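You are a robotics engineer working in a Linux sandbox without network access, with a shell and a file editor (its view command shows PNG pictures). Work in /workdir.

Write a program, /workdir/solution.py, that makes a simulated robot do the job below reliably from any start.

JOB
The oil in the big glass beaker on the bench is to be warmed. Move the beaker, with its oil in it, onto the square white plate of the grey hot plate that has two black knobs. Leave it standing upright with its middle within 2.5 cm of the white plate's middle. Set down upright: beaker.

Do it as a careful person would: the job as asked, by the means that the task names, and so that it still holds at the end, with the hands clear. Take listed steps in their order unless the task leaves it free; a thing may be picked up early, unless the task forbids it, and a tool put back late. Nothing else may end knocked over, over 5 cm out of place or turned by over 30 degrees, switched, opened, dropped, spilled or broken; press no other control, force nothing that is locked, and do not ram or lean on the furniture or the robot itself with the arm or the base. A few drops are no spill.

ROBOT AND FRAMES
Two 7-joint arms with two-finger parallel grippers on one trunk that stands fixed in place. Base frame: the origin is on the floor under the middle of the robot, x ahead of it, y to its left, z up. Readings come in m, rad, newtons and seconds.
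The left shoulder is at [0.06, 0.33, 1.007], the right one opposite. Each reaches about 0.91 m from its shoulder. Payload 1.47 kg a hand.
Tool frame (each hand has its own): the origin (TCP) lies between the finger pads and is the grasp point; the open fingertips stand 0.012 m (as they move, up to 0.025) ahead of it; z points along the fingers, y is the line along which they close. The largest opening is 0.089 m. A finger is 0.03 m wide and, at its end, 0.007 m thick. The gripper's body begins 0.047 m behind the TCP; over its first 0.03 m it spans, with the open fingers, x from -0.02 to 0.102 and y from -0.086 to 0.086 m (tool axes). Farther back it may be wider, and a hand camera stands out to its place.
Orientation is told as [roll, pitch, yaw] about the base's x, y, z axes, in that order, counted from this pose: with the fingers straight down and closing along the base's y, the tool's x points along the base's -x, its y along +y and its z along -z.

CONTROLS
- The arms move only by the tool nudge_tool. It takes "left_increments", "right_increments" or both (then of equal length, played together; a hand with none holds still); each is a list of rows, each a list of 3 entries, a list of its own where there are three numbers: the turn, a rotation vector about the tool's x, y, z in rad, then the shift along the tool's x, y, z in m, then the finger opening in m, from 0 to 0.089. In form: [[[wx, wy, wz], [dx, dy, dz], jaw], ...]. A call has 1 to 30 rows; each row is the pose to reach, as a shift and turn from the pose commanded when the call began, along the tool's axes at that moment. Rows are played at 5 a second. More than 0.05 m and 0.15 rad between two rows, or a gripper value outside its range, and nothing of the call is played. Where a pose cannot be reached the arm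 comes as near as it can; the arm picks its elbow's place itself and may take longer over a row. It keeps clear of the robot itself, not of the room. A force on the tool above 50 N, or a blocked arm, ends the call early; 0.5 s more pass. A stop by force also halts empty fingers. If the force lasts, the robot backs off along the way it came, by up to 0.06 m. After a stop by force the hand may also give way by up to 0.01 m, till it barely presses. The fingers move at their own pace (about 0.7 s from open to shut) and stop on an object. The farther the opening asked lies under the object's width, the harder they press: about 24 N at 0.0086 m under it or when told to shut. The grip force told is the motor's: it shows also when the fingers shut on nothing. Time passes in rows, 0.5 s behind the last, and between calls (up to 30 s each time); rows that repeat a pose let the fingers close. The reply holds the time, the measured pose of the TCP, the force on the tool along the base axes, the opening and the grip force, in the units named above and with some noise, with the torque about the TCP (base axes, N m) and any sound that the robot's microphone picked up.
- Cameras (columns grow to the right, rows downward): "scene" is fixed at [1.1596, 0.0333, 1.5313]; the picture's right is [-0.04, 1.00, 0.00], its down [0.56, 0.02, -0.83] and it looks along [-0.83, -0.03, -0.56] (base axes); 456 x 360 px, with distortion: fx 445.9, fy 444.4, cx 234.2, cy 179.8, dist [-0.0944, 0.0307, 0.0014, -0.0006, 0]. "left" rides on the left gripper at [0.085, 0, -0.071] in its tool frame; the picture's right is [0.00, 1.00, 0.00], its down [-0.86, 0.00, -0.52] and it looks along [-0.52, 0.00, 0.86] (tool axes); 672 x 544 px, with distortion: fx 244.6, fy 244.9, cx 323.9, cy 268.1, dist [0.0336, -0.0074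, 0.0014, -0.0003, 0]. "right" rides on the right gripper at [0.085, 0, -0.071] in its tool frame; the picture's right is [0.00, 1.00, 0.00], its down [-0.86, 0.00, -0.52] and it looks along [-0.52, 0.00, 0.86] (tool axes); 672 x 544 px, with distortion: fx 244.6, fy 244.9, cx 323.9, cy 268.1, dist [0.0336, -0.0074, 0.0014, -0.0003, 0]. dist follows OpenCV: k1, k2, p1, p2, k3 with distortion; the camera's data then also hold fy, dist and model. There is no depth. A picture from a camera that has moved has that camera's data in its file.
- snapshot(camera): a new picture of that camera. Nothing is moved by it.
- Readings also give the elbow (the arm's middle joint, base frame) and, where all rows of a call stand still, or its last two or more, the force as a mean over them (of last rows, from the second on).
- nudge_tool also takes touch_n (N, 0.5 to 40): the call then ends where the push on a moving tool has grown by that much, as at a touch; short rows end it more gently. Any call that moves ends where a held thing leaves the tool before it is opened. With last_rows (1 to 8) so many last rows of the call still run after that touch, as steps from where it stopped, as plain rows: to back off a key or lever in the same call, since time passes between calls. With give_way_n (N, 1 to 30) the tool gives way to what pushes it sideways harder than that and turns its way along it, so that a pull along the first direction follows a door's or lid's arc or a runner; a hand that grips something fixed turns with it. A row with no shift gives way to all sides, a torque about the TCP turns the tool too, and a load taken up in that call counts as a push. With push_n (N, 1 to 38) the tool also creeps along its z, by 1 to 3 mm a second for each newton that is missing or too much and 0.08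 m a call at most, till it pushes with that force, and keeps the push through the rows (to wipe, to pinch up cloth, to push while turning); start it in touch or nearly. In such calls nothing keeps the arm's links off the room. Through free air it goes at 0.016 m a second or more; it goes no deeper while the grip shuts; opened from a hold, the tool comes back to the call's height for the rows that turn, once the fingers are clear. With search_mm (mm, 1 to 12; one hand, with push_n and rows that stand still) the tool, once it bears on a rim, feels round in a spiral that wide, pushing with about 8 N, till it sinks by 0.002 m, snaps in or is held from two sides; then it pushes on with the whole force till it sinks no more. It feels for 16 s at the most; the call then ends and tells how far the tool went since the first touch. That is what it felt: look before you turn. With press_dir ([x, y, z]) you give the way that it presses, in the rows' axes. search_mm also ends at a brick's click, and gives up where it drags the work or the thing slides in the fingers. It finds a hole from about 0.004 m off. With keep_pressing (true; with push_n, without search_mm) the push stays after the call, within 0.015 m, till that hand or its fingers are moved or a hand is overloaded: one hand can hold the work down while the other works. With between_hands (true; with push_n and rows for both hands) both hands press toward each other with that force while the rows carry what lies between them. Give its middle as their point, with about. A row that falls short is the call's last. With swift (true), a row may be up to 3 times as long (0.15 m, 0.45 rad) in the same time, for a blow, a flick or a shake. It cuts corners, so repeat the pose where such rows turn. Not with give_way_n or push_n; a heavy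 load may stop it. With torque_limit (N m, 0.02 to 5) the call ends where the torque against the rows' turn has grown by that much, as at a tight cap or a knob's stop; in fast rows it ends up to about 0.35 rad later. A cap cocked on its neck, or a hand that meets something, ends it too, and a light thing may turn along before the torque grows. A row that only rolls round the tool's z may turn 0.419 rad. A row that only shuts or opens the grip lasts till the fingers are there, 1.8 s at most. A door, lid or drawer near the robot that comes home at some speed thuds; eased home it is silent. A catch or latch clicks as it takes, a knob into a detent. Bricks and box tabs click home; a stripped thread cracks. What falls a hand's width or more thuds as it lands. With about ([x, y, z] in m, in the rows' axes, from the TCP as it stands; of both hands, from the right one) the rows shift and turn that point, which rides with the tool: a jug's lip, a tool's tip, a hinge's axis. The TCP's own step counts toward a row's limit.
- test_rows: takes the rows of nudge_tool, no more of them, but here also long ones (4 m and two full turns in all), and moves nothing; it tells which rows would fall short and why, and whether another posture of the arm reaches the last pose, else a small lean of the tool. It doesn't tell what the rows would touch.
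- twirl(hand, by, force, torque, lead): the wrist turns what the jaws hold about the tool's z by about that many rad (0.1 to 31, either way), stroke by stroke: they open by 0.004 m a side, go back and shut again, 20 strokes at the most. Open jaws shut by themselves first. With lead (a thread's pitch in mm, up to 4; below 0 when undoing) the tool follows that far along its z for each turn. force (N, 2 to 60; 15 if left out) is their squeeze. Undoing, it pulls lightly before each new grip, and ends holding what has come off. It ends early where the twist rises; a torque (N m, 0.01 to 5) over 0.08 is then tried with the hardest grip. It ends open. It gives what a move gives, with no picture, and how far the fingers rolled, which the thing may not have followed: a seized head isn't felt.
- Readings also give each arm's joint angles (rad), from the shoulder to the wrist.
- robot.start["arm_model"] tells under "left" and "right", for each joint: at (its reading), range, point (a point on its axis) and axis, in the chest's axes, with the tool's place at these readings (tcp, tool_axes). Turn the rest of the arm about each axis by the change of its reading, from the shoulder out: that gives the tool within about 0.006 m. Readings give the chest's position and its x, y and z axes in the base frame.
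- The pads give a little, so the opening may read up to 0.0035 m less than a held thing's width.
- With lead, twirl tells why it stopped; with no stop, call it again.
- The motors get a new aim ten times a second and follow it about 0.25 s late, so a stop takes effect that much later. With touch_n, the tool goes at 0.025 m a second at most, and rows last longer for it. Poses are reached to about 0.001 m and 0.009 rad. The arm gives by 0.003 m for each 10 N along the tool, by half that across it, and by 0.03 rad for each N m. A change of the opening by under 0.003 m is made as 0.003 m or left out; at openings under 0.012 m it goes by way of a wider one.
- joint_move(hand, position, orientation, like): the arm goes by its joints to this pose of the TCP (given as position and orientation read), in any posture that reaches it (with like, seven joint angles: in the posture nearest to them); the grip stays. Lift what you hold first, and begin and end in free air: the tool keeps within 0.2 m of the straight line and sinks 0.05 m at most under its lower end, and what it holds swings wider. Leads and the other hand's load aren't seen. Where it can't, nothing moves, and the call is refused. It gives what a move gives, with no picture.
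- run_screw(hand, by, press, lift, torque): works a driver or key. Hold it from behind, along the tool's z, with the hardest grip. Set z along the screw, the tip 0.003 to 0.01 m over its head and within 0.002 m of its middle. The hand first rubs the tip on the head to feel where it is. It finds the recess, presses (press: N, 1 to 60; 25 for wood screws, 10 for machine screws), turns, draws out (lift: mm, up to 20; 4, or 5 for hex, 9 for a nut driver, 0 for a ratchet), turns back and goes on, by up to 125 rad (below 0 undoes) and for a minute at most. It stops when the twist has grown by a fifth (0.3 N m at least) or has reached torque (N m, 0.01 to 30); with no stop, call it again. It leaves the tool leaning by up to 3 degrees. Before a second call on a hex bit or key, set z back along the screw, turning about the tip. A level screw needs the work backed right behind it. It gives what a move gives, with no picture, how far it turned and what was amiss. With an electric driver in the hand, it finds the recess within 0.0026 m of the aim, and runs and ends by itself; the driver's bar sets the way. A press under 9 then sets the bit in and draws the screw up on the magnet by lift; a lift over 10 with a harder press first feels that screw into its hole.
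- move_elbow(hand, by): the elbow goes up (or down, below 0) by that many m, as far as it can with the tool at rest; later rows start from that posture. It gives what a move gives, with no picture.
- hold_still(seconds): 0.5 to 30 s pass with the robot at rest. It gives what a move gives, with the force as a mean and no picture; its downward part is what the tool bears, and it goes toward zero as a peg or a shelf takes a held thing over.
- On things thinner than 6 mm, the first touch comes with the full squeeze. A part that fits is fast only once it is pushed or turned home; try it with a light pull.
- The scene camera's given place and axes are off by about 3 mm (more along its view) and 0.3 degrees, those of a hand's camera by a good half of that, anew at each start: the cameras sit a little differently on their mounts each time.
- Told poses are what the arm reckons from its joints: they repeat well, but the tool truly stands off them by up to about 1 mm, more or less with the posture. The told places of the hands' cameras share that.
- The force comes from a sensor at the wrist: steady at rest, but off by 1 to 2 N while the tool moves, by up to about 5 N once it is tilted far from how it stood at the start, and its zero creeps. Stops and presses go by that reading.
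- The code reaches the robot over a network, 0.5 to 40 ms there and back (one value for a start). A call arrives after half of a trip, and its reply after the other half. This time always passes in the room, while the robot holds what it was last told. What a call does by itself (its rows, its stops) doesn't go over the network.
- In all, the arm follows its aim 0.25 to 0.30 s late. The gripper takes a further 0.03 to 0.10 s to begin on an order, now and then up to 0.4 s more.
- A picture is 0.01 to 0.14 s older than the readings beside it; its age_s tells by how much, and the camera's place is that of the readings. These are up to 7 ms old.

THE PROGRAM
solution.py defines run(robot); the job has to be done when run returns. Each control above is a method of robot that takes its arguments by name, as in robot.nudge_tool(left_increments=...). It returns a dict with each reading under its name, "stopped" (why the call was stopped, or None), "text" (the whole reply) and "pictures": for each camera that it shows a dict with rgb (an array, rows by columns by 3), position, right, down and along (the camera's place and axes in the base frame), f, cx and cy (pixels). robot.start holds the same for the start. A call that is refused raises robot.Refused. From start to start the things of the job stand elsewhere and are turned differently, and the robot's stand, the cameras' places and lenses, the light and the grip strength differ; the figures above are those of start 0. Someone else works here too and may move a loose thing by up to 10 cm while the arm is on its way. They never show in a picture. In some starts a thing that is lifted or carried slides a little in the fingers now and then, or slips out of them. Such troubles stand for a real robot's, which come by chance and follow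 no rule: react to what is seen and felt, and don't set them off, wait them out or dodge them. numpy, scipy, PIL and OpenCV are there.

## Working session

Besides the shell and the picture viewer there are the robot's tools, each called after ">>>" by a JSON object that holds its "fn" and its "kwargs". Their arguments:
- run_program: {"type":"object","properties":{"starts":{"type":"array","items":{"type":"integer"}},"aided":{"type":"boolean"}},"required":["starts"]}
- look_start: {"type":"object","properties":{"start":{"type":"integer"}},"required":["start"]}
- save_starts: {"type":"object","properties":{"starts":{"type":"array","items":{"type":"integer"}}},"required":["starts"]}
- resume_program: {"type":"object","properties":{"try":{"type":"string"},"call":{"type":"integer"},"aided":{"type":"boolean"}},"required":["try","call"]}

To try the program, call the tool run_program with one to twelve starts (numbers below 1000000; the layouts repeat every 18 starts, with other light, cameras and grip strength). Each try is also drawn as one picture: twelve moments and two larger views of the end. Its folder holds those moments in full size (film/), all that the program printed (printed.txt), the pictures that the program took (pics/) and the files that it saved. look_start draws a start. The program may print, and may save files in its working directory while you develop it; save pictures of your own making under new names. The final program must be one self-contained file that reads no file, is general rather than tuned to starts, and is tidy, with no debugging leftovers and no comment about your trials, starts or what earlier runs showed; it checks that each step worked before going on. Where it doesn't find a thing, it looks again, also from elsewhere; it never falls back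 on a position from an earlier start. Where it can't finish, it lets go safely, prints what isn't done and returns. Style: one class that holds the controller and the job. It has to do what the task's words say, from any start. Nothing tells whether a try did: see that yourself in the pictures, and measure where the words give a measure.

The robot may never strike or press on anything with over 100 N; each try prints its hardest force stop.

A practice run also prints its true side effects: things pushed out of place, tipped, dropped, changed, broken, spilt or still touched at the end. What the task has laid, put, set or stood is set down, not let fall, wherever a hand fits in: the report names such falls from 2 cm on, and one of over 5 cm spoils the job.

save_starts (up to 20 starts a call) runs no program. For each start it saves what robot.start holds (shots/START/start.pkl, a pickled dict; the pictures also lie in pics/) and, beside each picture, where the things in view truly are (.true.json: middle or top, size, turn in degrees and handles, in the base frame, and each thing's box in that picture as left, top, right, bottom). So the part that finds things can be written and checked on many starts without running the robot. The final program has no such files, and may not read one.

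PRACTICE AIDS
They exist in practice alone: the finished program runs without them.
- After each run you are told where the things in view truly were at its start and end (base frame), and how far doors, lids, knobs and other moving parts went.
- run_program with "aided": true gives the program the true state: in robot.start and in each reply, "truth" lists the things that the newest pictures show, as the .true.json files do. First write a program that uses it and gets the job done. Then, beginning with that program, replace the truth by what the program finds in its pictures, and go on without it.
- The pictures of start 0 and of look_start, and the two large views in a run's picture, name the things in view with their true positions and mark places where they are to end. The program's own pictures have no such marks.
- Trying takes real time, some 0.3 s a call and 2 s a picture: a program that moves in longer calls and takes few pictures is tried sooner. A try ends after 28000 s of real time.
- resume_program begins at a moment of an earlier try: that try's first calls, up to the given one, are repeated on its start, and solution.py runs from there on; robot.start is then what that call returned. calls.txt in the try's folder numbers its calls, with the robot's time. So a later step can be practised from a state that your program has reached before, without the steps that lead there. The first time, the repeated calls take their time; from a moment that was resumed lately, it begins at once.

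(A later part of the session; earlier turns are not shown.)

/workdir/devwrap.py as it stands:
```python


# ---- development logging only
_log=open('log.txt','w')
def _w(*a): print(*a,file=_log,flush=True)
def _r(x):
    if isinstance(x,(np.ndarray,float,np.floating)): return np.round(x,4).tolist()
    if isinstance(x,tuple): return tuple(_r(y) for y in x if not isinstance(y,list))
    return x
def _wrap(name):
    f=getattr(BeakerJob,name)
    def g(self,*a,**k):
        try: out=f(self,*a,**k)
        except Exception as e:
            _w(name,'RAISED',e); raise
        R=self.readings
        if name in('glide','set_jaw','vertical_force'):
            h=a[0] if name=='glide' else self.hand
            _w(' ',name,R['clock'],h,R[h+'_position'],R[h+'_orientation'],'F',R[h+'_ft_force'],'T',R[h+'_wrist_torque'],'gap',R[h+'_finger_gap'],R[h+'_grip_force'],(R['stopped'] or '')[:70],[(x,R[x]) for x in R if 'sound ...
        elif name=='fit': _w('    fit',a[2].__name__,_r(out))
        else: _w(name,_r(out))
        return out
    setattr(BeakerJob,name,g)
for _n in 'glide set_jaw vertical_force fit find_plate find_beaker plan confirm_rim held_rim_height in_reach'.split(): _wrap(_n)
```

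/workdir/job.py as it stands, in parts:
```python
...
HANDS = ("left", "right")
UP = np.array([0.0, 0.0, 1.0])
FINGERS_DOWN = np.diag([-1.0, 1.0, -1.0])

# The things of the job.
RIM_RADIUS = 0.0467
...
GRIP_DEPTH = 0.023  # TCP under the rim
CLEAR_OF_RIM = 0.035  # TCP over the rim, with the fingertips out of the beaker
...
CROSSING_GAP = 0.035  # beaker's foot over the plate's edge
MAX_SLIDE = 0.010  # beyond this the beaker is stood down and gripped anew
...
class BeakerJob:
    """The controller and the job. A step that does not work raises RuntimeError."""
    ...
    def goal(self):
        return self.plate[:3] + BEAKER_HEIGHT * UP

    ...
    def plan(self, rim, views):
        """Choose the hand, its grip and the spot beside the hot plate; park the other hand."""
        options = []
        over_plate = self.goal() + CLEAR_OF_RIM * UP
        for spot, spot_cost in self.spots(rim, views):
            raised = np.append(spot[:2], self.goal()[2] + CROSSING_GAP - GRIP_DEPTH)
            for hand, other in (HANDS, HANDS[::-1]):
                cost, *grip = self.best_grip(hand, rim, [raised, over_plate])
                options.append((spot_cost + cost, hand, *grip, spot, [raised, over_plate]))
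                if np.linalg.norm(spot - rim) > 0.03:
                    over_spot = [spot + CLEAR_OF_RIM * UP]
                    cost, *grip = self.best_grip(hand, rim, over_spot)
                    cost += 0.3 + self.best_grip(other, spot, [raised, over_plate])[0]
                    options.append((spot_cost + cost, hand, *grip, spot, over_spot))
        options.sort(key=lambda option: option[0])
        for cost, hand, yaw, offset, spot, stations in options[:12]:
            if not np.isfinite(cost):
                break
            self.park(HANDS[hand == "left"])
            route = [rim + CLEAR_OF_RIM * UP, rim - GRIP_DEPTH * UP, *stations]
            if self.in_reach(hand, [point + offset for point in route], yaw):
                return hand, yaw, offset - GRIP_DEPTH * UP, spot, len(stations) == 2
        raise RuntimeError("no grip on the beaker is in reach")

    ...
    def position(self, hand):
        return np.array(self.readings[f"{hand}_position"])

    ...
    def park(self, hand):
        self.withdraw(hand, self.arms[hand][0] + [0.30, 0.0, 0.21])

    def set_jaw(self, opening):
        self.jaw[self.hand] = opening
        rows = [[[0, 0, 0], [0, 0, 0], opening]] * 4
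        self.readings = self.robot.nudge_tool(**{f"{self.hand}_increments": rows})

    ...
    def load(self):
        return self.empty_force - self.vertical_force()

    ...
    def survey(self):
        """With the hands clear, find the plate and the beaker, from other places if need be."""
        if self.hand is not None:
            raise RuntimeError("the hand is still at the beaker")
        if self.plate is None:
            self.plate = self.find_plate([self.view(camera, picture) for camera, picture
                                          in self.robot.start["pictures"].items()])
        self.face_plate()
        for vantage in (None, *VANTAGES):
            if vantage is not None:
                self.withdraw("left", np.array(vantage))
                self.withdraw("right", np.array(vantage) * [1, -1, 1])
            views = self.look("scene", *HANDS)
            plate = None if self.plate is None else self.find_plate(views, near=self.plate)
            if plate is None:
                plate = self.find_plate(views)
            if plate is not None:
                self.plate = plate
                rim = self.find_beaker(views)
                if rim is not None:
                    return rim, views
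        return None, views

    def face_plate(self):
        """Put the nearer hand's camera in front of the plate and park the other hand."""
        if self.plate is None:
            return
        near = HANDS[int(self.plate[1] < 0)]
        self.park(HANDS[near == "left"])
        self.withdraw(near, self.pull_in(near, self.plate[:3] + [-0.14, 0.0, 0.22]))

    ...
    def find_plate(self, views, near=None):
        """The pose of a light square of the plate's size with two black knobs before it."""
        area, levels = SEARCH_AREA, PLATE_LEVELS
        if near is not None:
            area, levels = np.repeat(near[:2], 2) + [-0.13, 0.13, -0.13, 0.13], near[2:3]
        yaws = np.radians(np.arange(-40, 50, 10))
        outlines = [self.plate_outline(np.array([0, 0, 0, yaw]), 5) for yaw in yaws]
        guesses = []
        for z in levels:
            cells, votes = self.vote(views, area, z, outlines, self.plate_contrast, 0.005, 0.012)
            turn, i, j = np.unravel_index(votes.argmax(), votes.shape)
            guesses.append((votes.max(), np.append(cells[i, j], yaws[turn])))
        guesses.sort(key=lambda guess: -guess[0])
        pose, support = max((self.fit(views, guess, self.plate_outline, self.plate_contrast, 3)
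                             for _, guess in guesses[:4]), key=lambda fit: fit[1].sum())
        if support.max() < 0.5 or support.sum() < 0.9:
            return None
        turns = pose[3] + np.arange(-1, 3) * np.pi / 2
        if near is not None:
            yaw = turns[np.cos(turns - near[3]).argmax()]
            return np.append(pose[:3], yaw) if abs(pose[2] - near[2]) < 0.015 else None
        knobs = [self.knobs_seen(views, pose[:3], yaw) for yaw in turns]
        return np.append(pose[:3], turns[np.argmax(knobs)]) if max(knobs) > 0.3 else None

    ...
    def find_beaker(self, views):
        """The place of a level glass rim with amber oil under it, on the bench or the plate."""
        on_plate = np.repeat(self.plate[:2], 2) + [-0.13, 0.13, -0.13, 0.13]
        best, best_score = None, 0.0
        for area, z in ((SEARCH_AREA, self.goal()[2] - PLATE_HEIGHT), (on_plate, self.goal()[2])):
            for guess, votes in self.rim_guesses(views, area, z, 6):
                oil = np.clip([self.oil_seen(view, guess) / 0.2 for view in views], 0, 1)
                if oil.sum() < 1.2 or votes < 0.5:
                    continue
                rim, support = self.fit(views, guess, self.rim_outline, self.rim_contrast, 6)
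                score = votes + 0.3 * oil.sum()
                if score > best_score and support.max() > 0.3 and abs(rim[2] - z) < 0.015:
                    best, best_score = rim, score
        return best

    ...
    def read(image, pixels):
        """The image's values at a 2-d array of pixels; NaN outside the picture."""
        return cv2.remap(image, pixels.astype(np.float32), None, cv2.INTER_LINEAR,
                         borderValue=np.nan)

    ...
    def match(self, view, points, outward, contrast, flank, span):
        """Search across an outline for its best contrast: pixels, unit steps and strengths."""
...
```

>>> {"fn": "save_starts", "kwargs": {"starts": [600041,600042,600043,600044,600045,600046,600047,600048,600049,600050,600051,600052,600053,600054,600055,600056,600057,600058,600059,600060]}}

```text
shots/600041: start.pkl, pics/000_scene.true.json, pics/000_right.true.json, pics/000_left.true.json
shots/600042: start.pkl, pics/000_scene.true.json, pics/000_right.true.json, pics/000_left.true.json
shots/600043: start.pkl, pics/000_scene.true.json, pics/000_right.true.json, pics/000_left.true.json
shots/600044: start.pkl, pics/000_scene.true.json, pics/000_right.true.json, pics/000_left.true.json
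shots/600045: start.pkl, pics/000_scene.true.json, pics/000_right.true.json, pics/000_left.true.json
shots/600046: start.pkl, pics/000_scene.true.json, pics/000_right.true.json, pics/000_left.true.json
shots/600047: start.pkl, pics/000_scene.true.json, pics/000_right.true.json, pics/000_left.true.json
shots/600048: start.pkl, pics/000_scene.true.json, pics/000_right.true.json, pics/000_left.true.json
shots/600049: start.pkl, pics/000_scene.true.json, pics/000_right.true.json, pics/000_left.true.json
shots/600050: start.pkl, pics/000_scene.true.json, pics/000_right.true.json, pics/000_left.true.json
shots/600051: start.pkl, pics/000_scene.true.json, pics/000_right.true.json, pics/000_left.true.json
shots/600052: start.pkl, pics/000_scene.true.json, pics/000_right.true.json, pics/000_left.true.json
shots/600053: start.pkl, pics/000_scene.true.json, pics/000_right.true.json, pics/000_left.true.json
shots/600054: start.pkl, pics/000_scene.true.json, pics/000_right.true.json, pics/000_left.true.json
shots/600055: start.pkl, pics/000_scene.true.json, pics/000_right.true.json, pics/000_left.true.json
shots/600056: start.pkl, pics/000_scene.true.json, pics/000_right.true.json, pics/000_left.true.json
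shots/600057: start.pkl, pics/000_scene.true.json, pics/000_right.true.json, pics/000_left.true.json
shots/600058: start.pkl, pics/000_scene.true.json, pics/000_right.true.json, pics/000_left.true.json
shots/600059: start.pkl, pics/000_scene.true.json, pics/000_right.true.json, pics/000_left.true.json
shots/600060: start.pkl, pics/000_scene.true.json, pics/000_right.true.json, pics/000_left.true.json
```

>>> {"fn": "save_starts", "kwargs": {"starts": [600061,600062,600063,600064,600065,600066,600067,600068,600069,600070,600071,600072,600073,600074,600075,600076,600077,600078,600079,600080]}}

```text
shots/600061: start.pkl, pics/000_scene.true.json, pics/000_right.true.json, pics/000_left.true.json
shots/600062: start.pkl, pics/000_scene.true.json, pics/000_right.true.json, pics/000_left.true.json
shots/600063: start.pkl, pics/000_scene.true.json, pics/000_right.true.json, pics/000_left.true.json
shots/600064: start.pkl, pics/000_scene.true.json, pics/000_right.true.json, pics/000_left.true.json
shots/600065: start.pkl, pics/000_scene.true.json, pics/000_right.true.json, pics/000_left.true.json
shots/600066: start.pkl, pics/000_scene.true.json, pics/000_right.true.json, pics/000_left.true.json
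shots/600067: start.pkl, pics/000_scene.true.json, pics/000_right.true.json, pics/000_left.true.json
shots/600068: start.pkl, pics/000_scene.true.json, pics/000_right.true.json, pics/000_left.true.json
shots/600069: start.pkl, pics/000_scene.true.json, pics/000_right.true.json, pics/000_left.true.json
shots/600070: start.pkl, pics/000_scene.true.json, pics/000_right.true.json, pics/000_left.true.json
shots/600071: start.pkl, pics/000_scene.true.json, pics/000_right.true.json, pics/000_left.true.json
shots/600072: start.pkl, pics/000_scene.true.json, pics/000_right.true.json, pics/000_left.true.json
shots/600073: start.pkl, pics/000_scene.true.json, pics/000_right.true.json, pics/000_left.true.json
shots/600074: start.pkl, pics/000_scene.true.json, pics/000_right.true.json, pics/000_left.true.json
shots/600075: start.pkl, pics/000_scene.true.json, pics/000_right.true.json, pics/000_left.true.json
shots/600076: start.pkl, pics/000_scene.true.json, pics/000_right.true.json, pics/000_left.true.json
shots/600077: start.pkl, pics/000_scene.true.json, pics/000_right.true.json, pics/000_left.true.json
shots/600078: start.pkl, pics/000_scene.true.json, pics/000_right.true.json, pics/000_left.true.json
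shots/600079: start.pkl, pics/000_scene.true.json, pics/000_right.true.json, pics/000_left.true.json
shots/600080: start.pkl, pics/000_scene.true.json, pics/000_right.true.json, pics/000_left.true.json
```

>>> {"fn": "save_starts", "kwargs": {"starts": [600081,600082,600083,600084,600085,600086,600087,600088,600089,600090,600091,600092,600093,600094,600095,600096,600097,600098,600099,600100]}}

```text
shots/600081: start.pkl, pics/000_scene.true.json, pics/000_right.true.json, pics/000_left.true.json
shots/600082: start.pkl, pics/000_scene.true.json, pics/000_right.true.json, pics/000_left.true.json
shots/600083: start.pkl, pics/000_scene.true.json, pics/000_right.true.json, pics/000_left.true.json
shots/600084: start.pkl, pics/000_scene.true.json, pics/000_right.true.json, pics/000_left.true.json
shots/600085: start.pkl, pics/000_scene.true.json, pics/000_right.true.json, pics/000_left.true.json
shots/600086: start.pkl, pics/000_scene.true.json, pics/000_right.true.json, pics/000_left.true.json
shots/600087: start.pkl, pics/000_scene.true.json, pics/000_right.true.json, pics/000_left.true.json
shots/600088: start.pkl, pics/000_scene.true.json, pics/000_right.true.json, pics/000_left.true.json
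shots/600089: start.pkl, pics/000_scene.true.json, pics/000_right.true.json, pics/000_left.true.json
shots/600090: start.pkl, pics/000_scene.true.json, pics/000_right.true.json, pics/000_left.true.json
shots/600091: start.pkl, pics/000_scene.true.json, pics/000_right.true.json, pics/000_left.true.json
shots/600092: start.pkl, pics/000_scene.true.json, pics/000_right.true.json, pics/000_left.true.json
shots/600093: start.pkl, pics/000_scene.true.json, pics/000_right.true.json, pics/000_left.true.json
shots/600094: start.pkl, pics/000_scene.true.json, pics/000_right.true.json, pics/000_left.true.json
shots/600095: start.pkl, pics/000_scene.true.json, pics/000_right.true.json, pics/000_left.true.json
shots/600096: start.pkl, pics/000_scene.true.json, pics/000_right.true.json, pics/000_left.true.json
shots/600097: start.pkl, pics/000_scene.true.json, pics/000_right.true.json, pics/000_left.true.json
shots/600098: start.pkl, pics/000_scene.true.json, pics/000_right.true.json, pics/000_left.true.json
shots/600099: start.pkl, pics/000_scene.true.json, pics/000_right.true.json, pics/000_left.true.json
shots/600100: start.pkl, pics/000_scene.true.json, pics/000_right.true.json, pics/000_left.true.json
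```

>>> {"fn": "save_starts", "kwargs": {"starts": [600101,600102,600103,600104,600105,600106,600107,600108,600109,600110,600111,600112,600113,600114,600115,600116,600117,600118,600119,600120]}}

```text
shots/600101: start.pkl, pics/000_scene.true.json, pics/000_right.true.json, pics/000_left.true.json
shots/600102: start.pkl, pics/000_scene.true.json, pics/000_right.true.json, pics/000_left.true.json
shots/600103: start.pkl, pics/000_scene.true.json, pics/000_right.true.json, pics/000_left.true.json
shots/600104: start.pkl, pics/000_scene.true.json, pics/000_right.true.json, pics/000_left.true.json
shots/600105: start.pkl, pics/000_scene.true.json, pics/000_right.true.json, pics/000_left.true.json
shots/600106: start.pkl, pics/000_scene.true.json, pics/000_right.true.json, pics/000_left.true.json
shots/600107: start.pkl, pics/000_scene.true.json, pics/000_right.true.json, pics/000_left.true.json
shots/600108: start.pkl, pics/000_scene.true.json, pics/000_right.true.json, pics/000_left.true.json
shots/600109: start.pkl, pics/000_scene.true.json, pics/000_right.true.json, pics/000_left.true.json
shots/600110: start.pkl, pics/000_scene.true.json, pics/000_right.true.json, pics/000_left.true.json
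shots/600111: start.pkl, pics/000_scene.true.json, pics/000_right.true.json, pics/000_left.true.json
shots/600112: start.pkl, pics/000_scene.true.json, pics/000_right.true.json, pics/000_left.true.json
shots/600113: start.pkl, pics/000_scene.true.json, pics/000_right.true.json, pics/000_left.true.json
shots/600114: start.pkl, pics/000_scene.true.json, pics/000_right.true.json, pics/000_left.true.json
shots/600115: start.pkl, pics/000_scene.true.json, pics/000_right.true.json, pics/000_left.true.json
shots/600116: start.pkl, pics/000_scene.true.json, pics/000_right.true.json, pics/000_left.true.json
shots/600117: start.pkl, pics/000_scene.true.json, pics/000_right.true.json, pics/000_left.true.json
shots/600118: start.pkl, pics/000_scene.true.json, pics/000_right.true.json, pics/000_left.true.json
shots/600119: start.pkl, pics/000_scene.true.json, pics/000_right.true.json, pics/000_left.true.json
shots/600120: start.pkl, pics/000_scene.true.json, pics/000_right.true.json, pics/000_left.true.json
```

```bash
cd /workdir && cat t1.py; cat > t4.py <<'EOF'
import pickle,numpy as np,glob,os
np.set_printoptions(precision=2,suppress=True,linewidth=200)
n=0
for p in sorted(glob.glob('shots/*/start.pkl')):
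    s=int(p.split('/')[1]); d=pickle.load(open(p,'rb')); n+=1
    if any(abs(d[h+'_joint angles'][6]+2.45)>0.3 or abs(d[h+'_position'][1])>0.3 or np.abs(d[h+'_orientation']).max()>0.05 for h in('left','right')):
        print(s,s%18,np.array(d['left_joint angles']),np.array(d['left_position']),np.array(d['left_orientation']),'|',np.array(d['right_joint angles']),np.array(d['right_position']),np.array(d['right_orientation']))
print(n)
EOF
python3 t4.py
```

```text
import sys,time; from common import *; import job; from job import *
np.set_printoptions(precision=2,suppress=True,linewidth=200)
class Fake:
    def __init__(s,d): s.start=d
rows=[]
for s in range(int(sys.argv[1]),int(sys.argv[2])):
    d,T=load(s); j=BeakerJob(Fake(d)); V=[j.view(c,d['pictures'][c]) for c in ('scene','left','right')]
    t=time.time(); j.plate=j.find_plate(V); t1=time.time()
    if j.plate is None: print(s,'NO PLATE'); continue
    r=j.find_beaker(V); t2=time.time()
    b=np.array(T['beaker']['centre']);b[2]=0.985
    if r is None: print(s,'NO BEAKER'); continue
    G=[(g,v,np.clip([j.oil_seen(w,g)/0.2 for w in V],0,1).sum()) for g,v in j.rim_guesses(V,SEARCH_AREA,j.goal()[2]-0.1,6)]
    good=max([(v,o) for g,v,o in G if np.linalg.norm(g-b)<0.015] or [(0,0)]); bad=max([(v+.3*o,v,o) for g,v,o in G if np.linalg.norm(g-b)>=0.015])
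    kn=[j.knobs_seen(V,j.plate[:3],j.plate[3]+k*np.pi/2) for k in range(4)]
    sup=j.fit(V,j.plate,j.plate_outline,j.plate_contrast,3)[1]; sb=j.fit(V,r,j.rim_outline,j.rim_contrast,6)[1]
    rows.append([*((j.plate[:3]-T['plate']['top'])*1000),np.degrees(j.plate[3]),sup.max(),sup.sum(),kn[0],max(kn[1:]),*((r-b)*1000),*good,sb.max(),bad[1],bad[2],good[0]+.3*good[1]-bad[0],t1-t,t2-t1])
R=np.array(rows); names='px py pz yaw psupmax psupsum knob knob2 bx by bz votes oil bsup badvotes badoil margin tP tB'.split()
for n,c in zip(names,R.T): print(n,'min %.2f mean %.2f max %.2f'%(c.min(),c.mean(),c.max()))
72003 3 [-0.92 -0.19  0.    1.61  0.    1.71  2.23] [0.3  0.65 1.18] [ 0. -0.  0.] | [ 0.96 -0.23 -0.29  1.52 -0.07  1.85 -2.49] [ 0.37 -0.13  1.22] [-0.  0.  0.]
179
```

```bash
cd /workdir && python3 - <<'EOF'
s=open('job.py').read()
s=s.replace('''FINGERS_DOWN = np.diag([-1.0, 1.0, -1.0])
''','''FINGERS_DOWN = np.diag([-1.0, 1.0, -1.0])
WORK_POSTURE = (0.8, -0.6, -0.4, 1.8, -0.2, 1.9, -2.7)  # leaves the wrist room to turn for a grip
''')
s=s.replace('''    def set_jaw(self, opening):
''','''    def unwind(self, hand):
        """Change the arm's posture, high in free air, if its wrist is wound the other way."""
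        if self.readings[f"{hand}_joint angles"][6] > 1.0:
            self.park(hand)
            self.readings = self.robot.joint_move(hand=hand, position=self.position(hand).tolist(),
                                                  orientation=[0, 0, 0], like=list(WORK_POSTURE))
            if self.readings["stopped"]:
                raise RuntimeError(self.readings["stopped"])

    def set_jaw(self, opening):
''')
s=s.replace('''                                          in self.robot.start["pictures"].items()])
        self.face_plate()
''','''                                          in self.robot.start["pictures"].items()])
        for hand in HANDS:
            self.unwind(hand)
        self.face_plate()
''')
s=s.replace("over_plate = self.goal() + CLEAR_OF_RIM * UP","over_plate = self.goal() + (CROSSING_GAP + MAX_SLIDE - GRIP_DEPTH) * UP")
s=s.replace("if abs(pose[2] - near[2]) < 0.015 else None","if abs(pose[2] - near[2]) < 0.02 else None")
s=s.replace("and abs(rim[2] - z) < 0.015:","and abs(rim[2] - z) < 0.02:")
open('job.py','w').write(s)
EOF
cat > devfault.py <<'EOF'


_uw=BeakerJob.unwind
def _unwind(self,hand):
    _uw(self,hand); _w('UNWIND',hand,self.readings[hand+'_joint angles'],self.readings[hand+'_position'],self.readings.get('text','')[:200])
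BeakerJob.unwind=_unwind
EOF
cat job.py devwrap.py devfault.py > solution.py; nproc; (for k in 0 1 2 3; do OMP_NUM_THREADS=1 python3 t1.py $((600001+30*k)) $((600031+30*k)) > /tmp/t1_$k.txt 2>&1 & done; wait; paste /tmp/t1_0.txt /tmp/t1_1.txt /tmp/t1_2.txt /tmp/t1_3.txt)
```

```text
2
px min -6.56 mean -2.44 max 1.39	px min -6.28 mean -2.99 max 2.15	px min -6.25 mean -2.24 max 0.48	px min -7.00 mean -2.03 max 1.64
py min -4.21 mean -0.96 max 2.39	py min -4.06 mean -1.15 max 1.46	py min -4.53 mean -0.72 max 2.69	py min -3.87 mean -1.30 max 1.75
pz min -3.71 mean -0.31 max 4.86	pz min -5.46 mean -0.40 max 3.99	pz min -3.82 mean -0.89 max 2.56	pz min -4.29 mean -0.68 max 4.83
yaw min -0.55 mean -0.19 max 0.20	yaw min -0.81 mean -0.24 max 0.02	yaw min -0.47 mean -0.18 max 0.13	yaw min -0.79 mean -0.18 max 0.18
psupmax min 0.99 mean 1.00 max 1.00	psupmax min 0.98 mean 1.00 max 1.00	psupmax min 0.99 mean 1.00 max 1.00	psupmax min 0.91 mean 0.99 max 1.00
psupsum min 2.22 mean 2.53 max 2.95	psupsum min 2.03 mean 2.54 max 2.94	psupsum min 2.07 mean 2.58 max 2.89	psupsum min 1.75 mean 2.56 max 2.96
knob min 1.15 mean 2.04 max 3.02	knob min 0.98 mean 2.12 max 3.39	knob min 1.00 mean 1.81 max 2.77	knob min 1.12 mean 2.00 max 3.08
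knob2 min 0.00 mean 0.04 max 0.22	knob2 min 0.00 mean 0.04 max 0.27	knob2 min 0.00 mean 0.05 max 0.18	knob2 min 0.00 mean 0.06 max 0.47
bx min -6.38 mean -0.78 max 4.78	bx min -9.89 mean -1.30 max 4.28	bx min -6.52 mean -0.58 max 6.72	bx min -5.73 mean -0.32 max 5.84
by min -5.23 mean -1.14 max 4.99	by min -7.97 mean -1.71 max 1.60	by min -3.78 mean -0.96 max 3.46	by min -7.16 mean -1.02 max 3.40
bz min -6.68 mean -0.12 max 8.28	bz min -6.40 mean 0.00 max 9.81	bz min -8.61 mean -0.56 max 8.21	bz min -9.33 mean -1.12 max 3.20
votes min 1.16 mean 2.11 max 2.87	votes min 0.80 mean 1.88 max 2.72	votes min 0.79 mean 1.91 max 2.98	votes min 0.92 mean 2.01 max 2.81
oil min 2.24 mean 2.96 max 3.00	oil min 2.42 mean 2.95 max 3.00	oil min 2.56 mean 2.97 max 3.00	oil min 2.58 mean 2.94 max 3.00
bsup min 0.50 mean 0.83 max 1.00	bsup min 0.50 mean 0.78 max 1.00	bsup min 0.33 mean 0.81 max 1.00	bsup min 0.51 mean 0.83 max 1.00
badvotes min 0.53 mean 0.64 max 0.77	badvotes min 0.49 mean 0.60 max 0.78	badvotes min 0.50 mean 0.61 max 0.82	badvotes min 0.51 mean 0.63 max 0.78
badoil min 0.16 mean 2.73 max 3.00	badoil min 1.82 mean 2.94 max 3.00	badoil min 2.05 mean 2.94 max 3.00	badoil min 0.17 mean 2.86 max 3.00
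margin min 0.43 mean 1.53 max 2.97	margin min 0.24 mean 1.29 max 2.11	margin min 0.19 mean 1.30 max 2.28	margin min 0.33 mean 1.41 max 2.25
tP min 1.01 mean 2.17 max 2.85	tP min 0.94 mean 2.01 max 2.73	tP min 1.20 mean 2.15 max 3.21	tP min 1.03 mean 2.09 max 2.82
tB min 0.30 mean 0.68 max 1.20	tB min 0.28 mean 0.60 max 0.83	tB min 0.31 mean 0.66 max 0.99	tB min 0.24 mean 0.67 max 0.94
```

>>> {"fn": "run_program", "kwargs": {"starts": [72003]}}

```text
start 72003: the program ran to its end; ended at 157 s after 122 calls; force stops 0; side effects: none; picture: runs/022_start72003/film.png
truly, at the start (base frame, m): beaker middle [0.564, 0.305, 0.923], turned -16.0 degrees; plate top [0.66, -0.1, 0.96], turned -90.0 degrees; stirrer plate stir dial middle [0.503, -0.145, 0.91], turned to 0.0 degrees (shut 0.0, open 180.0); stirrer plate heat dial middle [0.503, -0.055, 0.91], turned to 270.0 degrees (shut 270.0, open 0.0); stirrer plate middle [0.645, -0.1, 0.91], turned -90.0 degrees
truly, at the end (base frame, m): beaker middle [0.654, -0.104, 1.023], turned -29.0 degrees; plate top [0.66, -0.1, 0.96], turned -90.0 degrees; stirrer plate stir dial middle [0.503, -0.145, 0.91], turned to 0.0 degrees (shut 0.0, open 180.0); stirrer plate heat dial middle [0.503, -0.055, 0.91], turned to 270.0 degrees (shut 270.0, open 0.0); stirrer plate middle [0.645, -0.1, 0.91], turned -90.0 degrees; spacer middle [0.79, -0.03, 0.866], turned 23.0 degrees; oil seal middle [0.81, -0.17, 0.865], turned -102.0 degrees; lock nut middle [0.77, -0.29, 0.864], turned -42.0 degrees
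truly, parts that move: stirrer plate stir dial turns from 0 (shut) to 180 (open) degrees: 0 at the start, 0 to 0 on the way, 0 at the end; stirrer plate heat dial turns from 270 (shut) to 0 (open) degrees: 270 at the start, 270 to 270 on the way, 270 at the end
Setback: the hand no longer bears the beaker
Setback: the beaker did not come up with the hand
Done: the beaker stands 10 mm from the plate's middle.
```

```bash
cd /workdir && grep -v "^    fit" runs/022_start72003/log.txt | sed 's/ T \[[^]]*\]//' | cut -c1-175 | head -120
```

```text
find_plate [0.6573, -0.0989, 0.9584, -0.004]
  glide 4.0 left [0.3599, 0.3301, 1.2171] [0.0, -0.002, -0.002] F [-0.1, 0.1, 0.0] gap 0.0887 0.1  
UNWIND left [0.909, -0.581, -0.513, 1.728, -0.291, 1.923, -2.777] [0.3599, 0.3299, 1.2173] clock: 11.1
left_position: [0.3599, 0.3299, 1.2173]
left_orientation: [0.002, 0.002, -0.003]
left_ft_force: [-0.2, 0.1, 0.2]
left_wrist_torque: [-0.02, -0.02, 0.0]
left_finger_gap: 0.0887
left_grip_fo
UNWIND right [0.956, -0.234, -0.293, 1.52, -0.072, 1.845, -2.492] [0.3703, -0.1255, 1.2243] clock: 11.1
left_position: [0.3599, 0.3299, 1.2173]
left_orientation: [0.002, 0.002, -0.003]
left_ft_force: [-0.2, 0.1, 0.2]
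left_wrist_torque: [-0.02, -0.02, 0.0]
left_finger_gap: 0.0887
left_grip_fo
  glide 12.9 right [0.5182, -0.0988, 1.1779] [-0.002, 0.002, 0.004] F [0.2, -0.2, 0.4] gap 0.0887 0.0  
find_plate [0.6546, -0.1013, 0.9656, 0.0021]
find_beaker [0.5613, 0.3004, 0.9871]
  glide 16.2 right [0.3572, -0.33, 1.2162] [0.002, -0.004, -0.005] F [0.1, 0.0, 0.6] gap 0.0887 0.1  
in_reach True
plan ('left', 0.9, [-0.0345, 0.0274, -0.023], [0.5542, 0.0885, 0.9871], False)
  glide 19.0 left [0.5274, 0.3284, 1.0715] [-0.002, 0.002, 0.902] F [0.0, 0.1, 0.1] gap 0.0401 0.0  
confirm_rim [0.563, 0.3, 0.9899]
  glide 20.5 left [0.5281, 0.3269, 1.0254] [-0.001, 0.002, 0.901] F [-0.4, 0.0, -0.3] gap 0.0401 0.0  
confirm_rim [0.5627, 0.3004, 0.9894]
  glide 24.3 left [0.5294, 0.3276, 0.9674] [-0.001, 0.002, 0.901] F [0.0, 0.0, 0.2] gap 0.0401 0.2  
confirm_rim [0.561, 0.3012, 0.9906]
  vertical_force 25.4 left [0.5294, 0.3275, 0.9675] [-0.001, 0.002, 0.901] F [-0.1, 0.1, 0.3] gap 0.0401 0.1  
  set_jaw 27.2 left [0.5292, 0.3276, 0.9675] [-0.005, 0.004, 0.901] F [-0.6, 0.3, 0.3] gap 0.004 26.2  
  glide 28.8 left [0.5282, 0.3277, 0.988] [0.01, -0.007, 0.9] F [0.0, 0.0, -4.6] gap 0.004 26.0  
  vertical_force 29.8 left [0.5285, 0.3269, 0.9883] [0.005, -0.01, 0.9] F [0.0, -0.1, -4.8] gap 0.004 26.6  
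held_rim_height 0.0189
find_plate [0.6572, -0.1001, 0.9575, 0.0022]
  glide 32.3 left [0.5233, 0.222, 0.9896] [0.0, 0.002, 0.895] F [-0.5, 0.7, 0.1] gap 0.0044 26.5  
  vertical_force 33.4 left [0.5232, 0.2221, 0.9894] [-0.002, 0.0, 0.895] F [-0.9, 0.4, 0.2] gap 0.0044 26.3  
  vertical_force 34.4 left [0.5233, 0.2221, 0.9894] [-0.002, 0.0, 0.895] F [-0.7, 0.3, 0.2] gap 0.0044 26.7  
  set_jaw 36.4 left [0.5233, 0.2221, 0.9894] [-0.002, 0.0, 0.895] F [-0.1, 0.1, 0.1] gap 0.0401 0.2  
  glide 38.6 left [0.5242, 0.2222, 1.0469] [0.0, 0.009, 0.904] F [-0.3, -0.2, 0.0] gap 0.0401 0.0  
UNWIND left [0.81, -0.009, -0.581, 1.819, 0.002, 1.333, -2.011] [0.5242, 0.2222, 1.0469] clock: 38.6
left_position: [0.5242, 0.2222, 1.0469]
left_orientation: [0.0, 0.009, 0.904]
left_ft_force: [-0.3, -0.2, 0.0]
left_wrist_torque: [0.02, -0.03, -0.01]
left_finger_gap: 0.0401
left_grip_for
UNWIND right [0.756, -0.555, -0.435, 1.745, -0.236, 1.895, -2.834] [0.3577, -0.3295, 1.2163] clock: 38.6
left_position: [0.5242, 0.2222, 1.0469]
left_orientation: [0.0, 0.009, 0.904]
left_ft_force: [-0.3, -0.2, 0.0]
left_wrist_torque: [0.02, -0.03, -0.01]
left_finger_gap: 0.0401
left_grip_for
  glide 40.2 left [0.5232, 0.2212, 1.126] [0.004, -0.004, 0.904] F [-0.1, -0.1, 0.0] gap 0.0401 0.1  
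  glide 43.0 left [0.3599, 0.3302, 1.2167] [0.0, -0.007, 0.002] F [0.0, -0.2, 0.1] gap 0.0401 0.1  
  glide 44.0 left [0.3599, 0.3302, 1.2166] [-0.003, 0.003, 0.002] F [-0.1, -0.2, 0.2] gap 0.0887 0.1  
  glide 46.5 right [0.5152, -0.1006, 1.186] [0.002, -0.002, -0.003] F [0.0, -0.2, -0.2] gap 0.0887 0.1  
find_plate [0.6547, -0.101, 0.9658, 0.0027]
find_beaker [0.5536, 0.19, 0.988]
  glide 49.6 right [0.3603, -0.3312, 1.2171] [-0.002, 0.004, 0.004] F [0.0, -0.2, 0.0] gap 0.0887 0.1  
in_reach True
plan ('left', 0.9, [-0.0345, 0.0274, -0.023], [0.5542, 0.0887, 0.988], False)
  glide 52.5 left [0.5184, 0.2175, 1.0724] [0.007, 0.0, 0.895] F [-0.2, 0.1, 0.2] gap 0.0401 0.0  
confirm_rim [0.5555, 0.1895, 0.9902]
  glide 53.9 left [0.5206, 0.2159, 1.0246] [-0.004, -0.003, 0.904] F [-0.5, -0.3, 0.2] gap 0.0401 0.0  
confirm_rim [0.5547, 0.1894, 0.9899]
  glide 57.8 left [0.5212, 0.217, 0.9679] [-0.002, -0.002, 0.895] F [-0.3, -0.1, 0.4] gap 0.0401 0.0  
confirm_rim [0.5527, 0.1908, 0.9907]
  vertical_force 58.9 left [0.5212, 0.217, 0.9681] [-0.002, -0.002, 0.895] F [-0.4, -0.1, 0.5] gap 0.0401 0.0  
  set_jaw 60.7 left [0.5211, 0.2169, 0.9681] [-0.007, -0.002, 0.894] F [-0.9, -0.6, 0.2] gap 0.0068 27.8  
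  glide 62.3 left [0.5215, 0.2171, 0.9898] [0.0, 0.005, 0.902] F [-0.9, -0.1, 2.4] gap 0.0055 26.8  
  vertical_force 63.3 left [0.5215, 0.2171, 0.9898] [-0.002, 0.005, 0.902] F [-0.3, -0.3, 2.7] gap 0.0055 27.4  
  vertical_force 64.3 left [0.5215, 0.2171, 0.9898] [-0.002, 0.005, 0.902] F [-0.4, -0.3, 2.8] gap 0.0055 27.6  
  set_jaw 66.1 left [0.5214, 0.2171, 0.989] [0.005, 0.0, 0.903] F [-0.3, -0.1, 0.3] gap 0.0401 0.1  
  glide 68.3 left [0.5211, 0.2169, 1.0468] [0.005, 0.002, 0.903] F [-0.2, -0.2, 0.2] gap 0.0401 0.2  
UNWIND left [0.801, -0.014, -0.557, 1.824, -0.009, 1.335, -1.993] [0.5211, 0.2169, 1.0468] clock: 68.3
left_position: [0.5211, 0.2169, 1.0468]
left_orientation: [0.005, 0.002, 0.903]
left_ft_force: [-0.2, -0.2, 0.2]
left_wrist_torque: [0.03, -0.02, -0.01]
left_finger_gap: 0.0401
left_grip_f
UNWIND right [0.77, -0.539, -0.452, 1.728, -0.239, 1.902, -2.847] [0.3606, -0.3308, 1.2172] clock: 68.3
left_position: [0.5211, 0.2169, 1.0468]
left_orientation: [0.005, 0.002, 0.903]
left_ft_force: [-0.2, -0.2, 0.2]
left_wrist_torque: [0.03, -0.02, -0.01]
left_finger_gap: 0.0401
left_grip_f
  glide 69.9 left [0.5212, 0.2175, 1.1262] [0.002, 0.0, 0.903] F [-0.3, -0.2, 0.0] gap 0.0401 0.0  
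  glide 72.7 left [0.3603, 0.3307, 1.2156] [-0.003, -0.009, -0.002] F [-0.2, -0.4, 0.2] gap 0.0401 0.2  
  glide 73.7 left [0.3601, 0.3305, 1.2173] [0.0, 0.005, -0.003] F [-0.4, -0.1, 0.0] gap 0.0887 0.0  
  glide 76.3 right [0.515, -0.1007, 1.186] [0.0, 0.0, 0.004] F [-0.1, 0.0, 0.0] gap 0.0887 0.0  
find_plate [0.6542, -0.1014, 0.9661, -0.0007]
find_beaker [0.5521, 0.1849, 0.9879]
  glide 79.3 right [0.3589, -0.3305, 1.217] [0.002, -0.002, -0.003] F [0.0, 0.0, -0.2] gap 0.0887 0.0  
in_reach True
plan ('left', 0.9, [-0.0345, 0.0274, -0.023], [0.5543, 0.0887, 0.9879], False)
  glide 82.1 left [0.5186, 0.2121, 1.0727] [0.003, 0.0, 0.904] F [-0.5, -0.3, 0.3] gap 0.0401 0.0  
confirm_rim [0.5541, 0.1843, 0.9907]
  glide 83.6 left [0.5181, 0.2117, 1.0256] [0.003, 0.0, 0.903] F [-0.4, -0.3, 0.3] gap 0.0401 0.0  
confirm_rim [0.5535, 0.1847, 0.9898]
  glide 87.5 left [0.5203, 0.2115, 0.9676] [-0.004, 0.005, 0.894] F [-0.3, -0.2, 0.4] gap 0.0401 0.0  
confirm_rim [0.5517, 0.1857, 0.9906]
  vertical_force 88.6 left [0.5203, 0.2114, 0.9678] [-0.004, 0.005, 0.894] F [-0.3, -0.2, 0.3] gap 0.0401 0.0  
  set_jaw 90.3 left [0.5202, 0.2112, 0.9678] [-0.007, 0.003, 0.892] F [-0.8, -0.9, 0.4] gap 0.0072 28.1  
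  glide 91.9 left [0.5195, 0.2119, 0.9897] [0.005, -0.002, 0.902] F [-0.2, -0.3, -4.5] gap 0.0072 28.0  
  vertical_force 93.0 left [0.5196, 0.2119, 0.9896] [0.004, -0.002, 0.902] F [-0.2, -0.2, -4.4] gap 0.0072 27.8  
held_rim_height 0.0154
find_plate [0.6576, -0.1001, 0.9577, 0.0025]
  glide 95.2 left [0.5202, 0.1158, 0.9898] [-0.005, -0.001, 0.901] F [-0.4, -0.3, -4.2] gap 0.0072 27.3  
  vertical_force 96.3 left [0.5199, 0.116, 0.9898] [-0.005, -0.001, 0.901] F [-0.4, -0.5, -4.4] gap 0.0072 28.3  
held_rim_height 0.0182
  vertical_force 97.4 left [0.5199, 0.1161, 0.9898] [-0.005, -0.001, 0.901] F [-0.2, -0.3, -4.3] gap 0.0072 27.7  
  glide 100.5 left [0.5201, 0.1159, 0.9697] [-0.004, -0.001, 0.901] F [-0.2, -0.3, -3.0] gap 0.0072 28.1 stopped in row 13 (left hand): the force on the tool changed by as muc
  vertical_force 101.5 left [0.5203, 0.1158, 0.97] [0.0, -0.002, 0.901] F [0.1, -0.6, -2.8] gap 0.0072 27.6  
  glide 102.5 left [0.5204, 0.1159, 0.9697] [-0.004, -0.002, 0.901] F [-0.4, -0.1, -1.2] gap 0.0072 27.6  
  vertical_force 103.5 left [0.5203, 0.1159, 0.9696] [-0.004, -0.002, 0.901] F [-0.3, -0.1, -0.9] gap 0.0072 27.4  
  set_jaw 105.5 left [0.5204, 0.1159, 0.9685] [0.0, 0.005, 0.9] F [-0.2, -0.3, 0.3] gap 0.0401 0.1  
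  glide 107.7 left [0.5198, 0.1158, 1.0269] [0.002, -0.006, 0.901] F [-0.1, -0.3, 0.2] gap 0.0401 0.1  
```

View /workdir/runs/022_start72003/film.png

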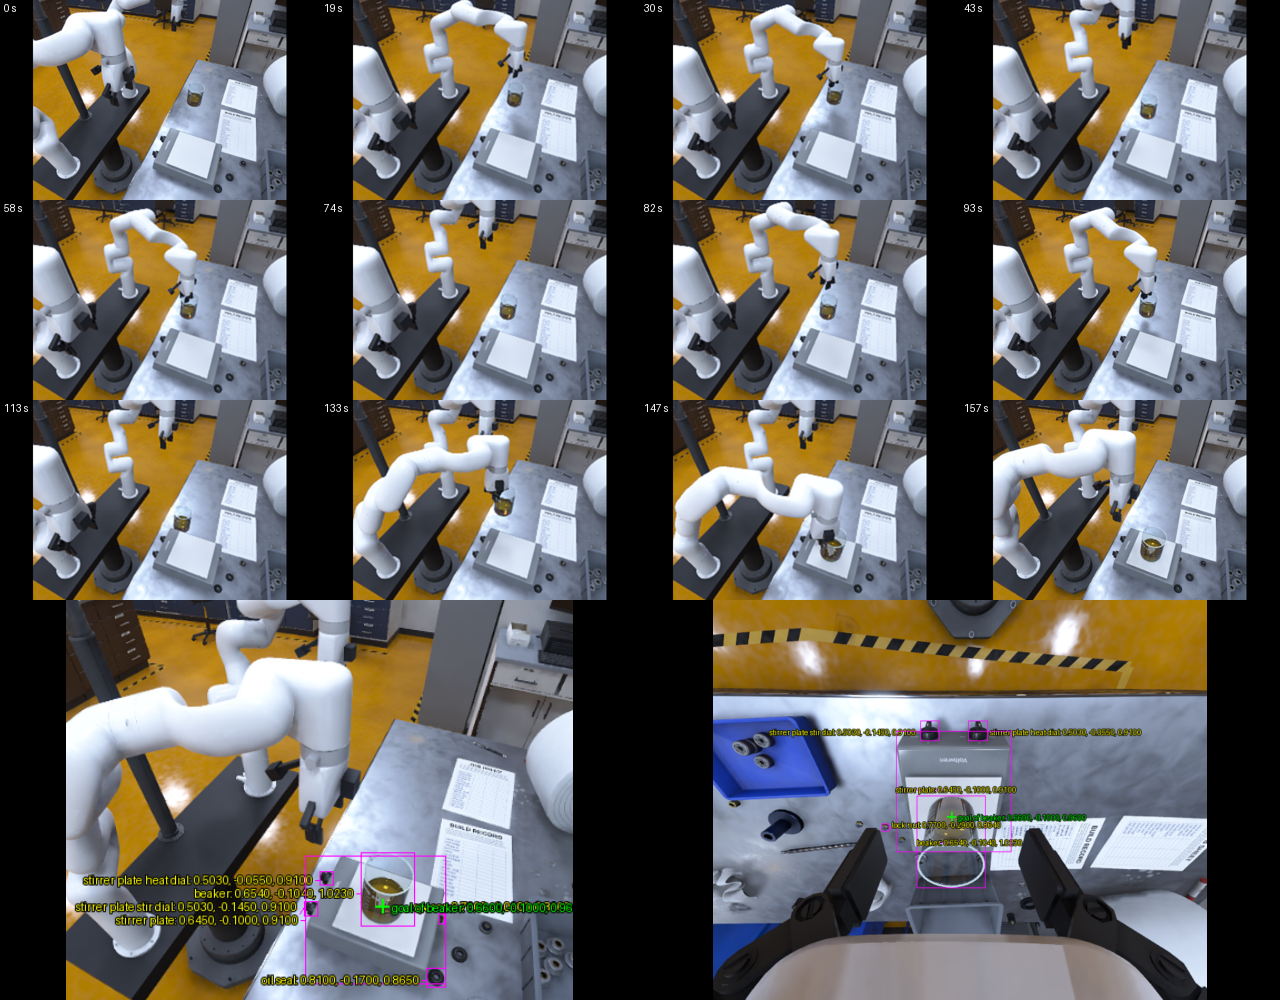

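```bash
cd /workdir && python3 - <<'EOF'
import glob,re,collections
rows=[]
for f in sorted(glob.glob('runs/*/log.txt')):
    if '/010_' in f: continue
    L=open(f).read().splitlines(); cur=None
    for l in L:
        m=re.match(r'\s+(set_jaw|vertical_force|glide) ([\d.]+) (\w+) \[(.*?)\] .* F \[(.*?)\] .* gap ([\d.]+) ([\d.]+)',l)
        if m:
            kind,t,h,pos,F,gap,g=m.groups(); gap=float(gap); z=float(pos.split(',')[2]); fz=float(F.split(',')[2])
            if kind=='set_jaw' and gap<0.02: cur=dict(run=f.split('/')[1],gap=gap,g=float(g),z=z,held=[],lost=False,down=False); rows.append(cur)
            elif cur and 'stopped' in l: cur['down']=True
            elif cur and kind=='vertical_force' and not cur['down'] and fz>-2 and z>cur['z']+0.015: cur['lost']=True
            elif kind=='set_jaw': cur=None
        elif cur and l.startswith('held_rim') and 'None' not in l: cur['held'].append(float(l.split()[1]))
print(len(rows),'grips')
for lo,hi in((0,.005),(.005,.0065),(.0065,.02)):
    R=[r for r in rows if lo<=r['gap']<hi]; print(lo,hi,len(R),'slips',sum(r['lost'] or min(r['held'] or [1])<0.008 for r in R))
for r in rows:
    if r['lost'] or min(r['held'] or [1])<0.008: print(r)
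import numpy as np
print('tcp z on bench',np.percentile([r['z'] for r in rows if r['z']<1],[0,10,50,90,100]))
EOF
```

```text
49 grips
0 0.005 9 slips 1
0.005 0.0065 9 slips 1
0.0065 0.02 31 slips 2
{'run': '006_start4', 'gap': 0.0057, 'g': 27.5, 'z': 0.9593, 'held': [], 'lost': True, 'down': False}
{'run': '009_start1', 'gap': 0.0076, 'g': 26.0, 'z': 0.9649, 'held': [-0.0008], 'lost': False, 'down': True}
{'run': '022_start72003', 'gap': 0.004, 'g': 26.2, 'z': 0.9675, 'held': [0.0189], 'lost': True, 'down': False}
{'run': '022_start72003', 'gap': 0.0068, 'g': 27.8, 'z': 0.9681, 'held': [], 'lost': True, 'down': False}
tcp z on bench [0.959   0.95964 0.9624  0.9657  0.9681 ]
```

```bash
cd /workdir && cp job.py solution.py && md5sum solution.py && awk 'length>101{print FNR": "length}' solution.py; sed -n 192,262p solution.py; echo ...; sed -n 340,425p solution.py
```

```text
a3763508cc6c3b90dcad7e498d134a9d  solution.py
    def recover(self):
        """Stand the beaker down if it is still held, and get the hand clear of it."""
        if self.hand is None:
            return
        try:
            if self.wall_in_fingers() and self.load() > MIN_WEIGHT:
                self.weight = self.load()
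                over_refuge = np.append((self.refuge + self.grip_offset)[:2],
                                        self.position(self.hand)[2])
                self.glide(self.hand, over_refuge, self.yaw, speed=0.02, touch_n=6)
                self.set_down()
            self.release()
        except (RuntimeError, self.robot.Refused) as setback:
            print(f"Setback while letting go: {setback}")

    # ---------------------------------------------------------------- planning

    def goal(self):
        return self.plate[:3] + BEAKER_HEIGHT * UP

    def on_hot_plate(self, rim):
        return abs(rim[2] - self.goal()[2]) < 0.02

    def from_plate_axes(self, points):
        return self.plate[:3] + Rotation.from_euler("z", self.plate[3]).apply(points)

    def housing_distance(self, points):
        """Level distance of points from the hot plate's housing."""
        local = Rotation.from_euler("z", -self.plate[3]).apply(points - self.plate[:3])[..., :2]
        return np.linalg.norm(local - np.clip(local, *HOUSING), axis=-1)

    def plan(self, rim, views):
        """Choose the hand, its grip and the spot beside the hot plate; park the other hand."""
        options = []
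        over_plate = self.goal() + (CROSSING_GAP + MAX_SLIDE - GRIP_DEPTH) * UP
        for spot, spot_cost in self.spots(rim, views):
            raised = np.append(spot[:2], self.goal()[2] + CROSSING_GAP - GRIP_DEPTH)
            for hand, other in (HANDS, HANDS[::-1]):
                cost, *grip = self.best_grip(hand, rim, [raised, over_plate])
                options.append((spot_cost + cost, hand, *grip, spot, [raised, over_plate]))
                if np.linalg.norm(spot - rim) > 0.03:
                    over_spot = [spot + CLEAR_OF_RIM * UP]
                    cost, *grip = self.best_grip(hand, rim, over_spot)
                    cost += 0.3 + self.best_grip(other, spot, [raised, over_plate])[0]
                    options.append((spot_cost + cost, hand, *grip, spot, over_spot))
        options.sort(key=lambda option: option[0])
        for cost, hand, yaw, offset, spot, stations in options[:12]:
            if not np.isfinite(cost):
                break
            self.park(HANDS[hand == "left"])
            route = [rim + CLEAR_OF_RIM * UP, rim - GRIP_DEPTH * UP, *stations]
            if self.in_reach(hand, [point + offset for point in route], yaw):
                return hand, yaw, offset - GRIP_DEPTH * UP, spot, len(stations) == 2
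        raise RuntimeError("no grip on the beaker is in reach")

    def spots(self, rim, views):
        """Places for the beaker beside the hot plate that a low carry gets to, with their cost."""
        if self.on_hot_plate(rim):
            return [(rim, 0.0)]
        gap = self.housing_distance(rim)
        found = [(rim, 0.0)] if gap > RIM_RADIUS + 0.025 else []
        for back in np.arange(-0.10, 0.03, 0.02):
            for side in (-0.22, -0.19, 0.19, 0.22):
                spot = np.append(self.from_plate_axes([back, side, 0.0])[:2], rim[2])
                closest = self.housing_distance(np.linspace(rim, spot, 30)).min()
                if closest > min(gap - 0.002, RIM_RADIUS + 0.025):
                    found.append((spot, self.clutter(views, spot - BEAKER_HEIGHT * UP)))
        return [(spot, clutter + np.linalg.norm((spot - self.goal())[:2])
                 + 0.3 * np.linalg.norm(spot - rim)) for spot, clutter in found]

    def best_grip(self, hand, rim, stations):
...
        if stopped:
            raise RuntimeError(stopped)
        if np.linalg.norm(self.position(hand) - position) > 0.006:
            raise RuntimeError(f"the {hand} hand fell short of its aim")

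    def withdraw(self, hand, position):
        """Take an empty hand up and over to a place high above the bench, and open it there."""
        here = self.position(hand)
        if np.linalg.norm(here - position) < 0.01:
            return
        if self.plate is not None and here[2] < self.goal()[2] + CLEAR_OF_RIM - 0.01:
            above = self.pull_in(hand, np.append(here[:2], self.goal()[2] + CLEAR_OF_RIM))
            self.glide(hand, above, self.readings[f"{hand}_orientation"][2], speed=0.08)
        self.glide(hand, position, 0.0, jaw=self.jaw[hand])
        if self.jaw[hand] != OPEN:
            self.glide(hand, position, 0.0, jaw=OPEN)

    def park(self, hand):
        self.withdraw(hand, self.arms[hand][0] + [0.30, 0.0, 0.21])

    def unwind(self, hand):
        """Change the arm's posture, high in free air, if its wrist is wound the other way."""
        if self.readings[f"{hand}_joint angles"][6] > 1.0:
            self.park(hand)
            self.readings = self.robot.joint_move(hand=hand, position=self.position(hand).tolist(),
                                                  orientation=[0, 0, 0], like=list(WORK_POSTURE))
            if self.readings["stopped"]:
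                raise RuntimeError(self.readings["stopped"])

    def set_jaw(self, opening):
        self.jaw[self.hand] = opening
        rows = [[[0, 0, 0], [0, 0, 0], opening]] * 4
        self.readings = self.robot.nudge_tool(**{f"{self.hand}_increments": rows})

    def wall_in_fingers(self):
        return 0.0015 < self.readings[f"{self.hand}_finger_gap"] < 0.014

    def vertical_force(self):
        self.readings = self.robot.hold_still(seconds=0.5)
        return self.readings[f"{self.hand}_ft_force"][2]

    def load(self):
        return self.empty_force - self.vertical_force()

    # ---------------------------------------------------------------- finding things

    def survey(self):
        """With the hands clear, find the plate and the beaker, from other places if need be."""
        if self.hand is not None:
            raise RuntimeError("the hand is still at the beaker")
        if self.plate is None:
            self.plate = self.find_plate([self.view(camera, picture) for camera, picture
                                          in self.robot.start["pictures"].items()])
        for hand in HANDS:
            self.unwind(hand)
        self.face_plate()
        for vantage in (None, *VANTAGES):
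            if vantage is not None:
                self.withdraw("left", np.array(vantage))
                self.withdraw("right", np.array(vantage) * [1, -1, 1])
            views = self.look("scene", *HANDS)
            plate = None if self.plate is None else self.find_plate(views, near=self.plate)
            if plate is None:
                plate = self.find_plate(views)
            if plate is not None:
                self.plate = plate
                rim = self.find_beaker(views)
                if rim is not None:
                    return rim, views
        return None, views

    def face_plate(self):
        """Put the nearer hand's camera in front of the plate and park the other hand."""
        if self.plate is None:
            return
        near = HANDS[int(self.plate[1] < 0)]
        self.park(HANDS[near == "left"])
        self.withdraw(near, self.pull_in(near, self.plate[:3] + [-0.14, 0.0, 0.22]))

    def look_for_plate(self):
        """The plate's pose near where it last was, or None if too little of it shows from here."""
        return self.find_plate(self.look("scene", *HANDS), near=self.plate)

    def find_plate(self, views, near=None):
        """The pose of a light square of the plate's size with two black knobs before it."""
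        area, levels = SEARCH_AREA, PLATE_LEVELS
```

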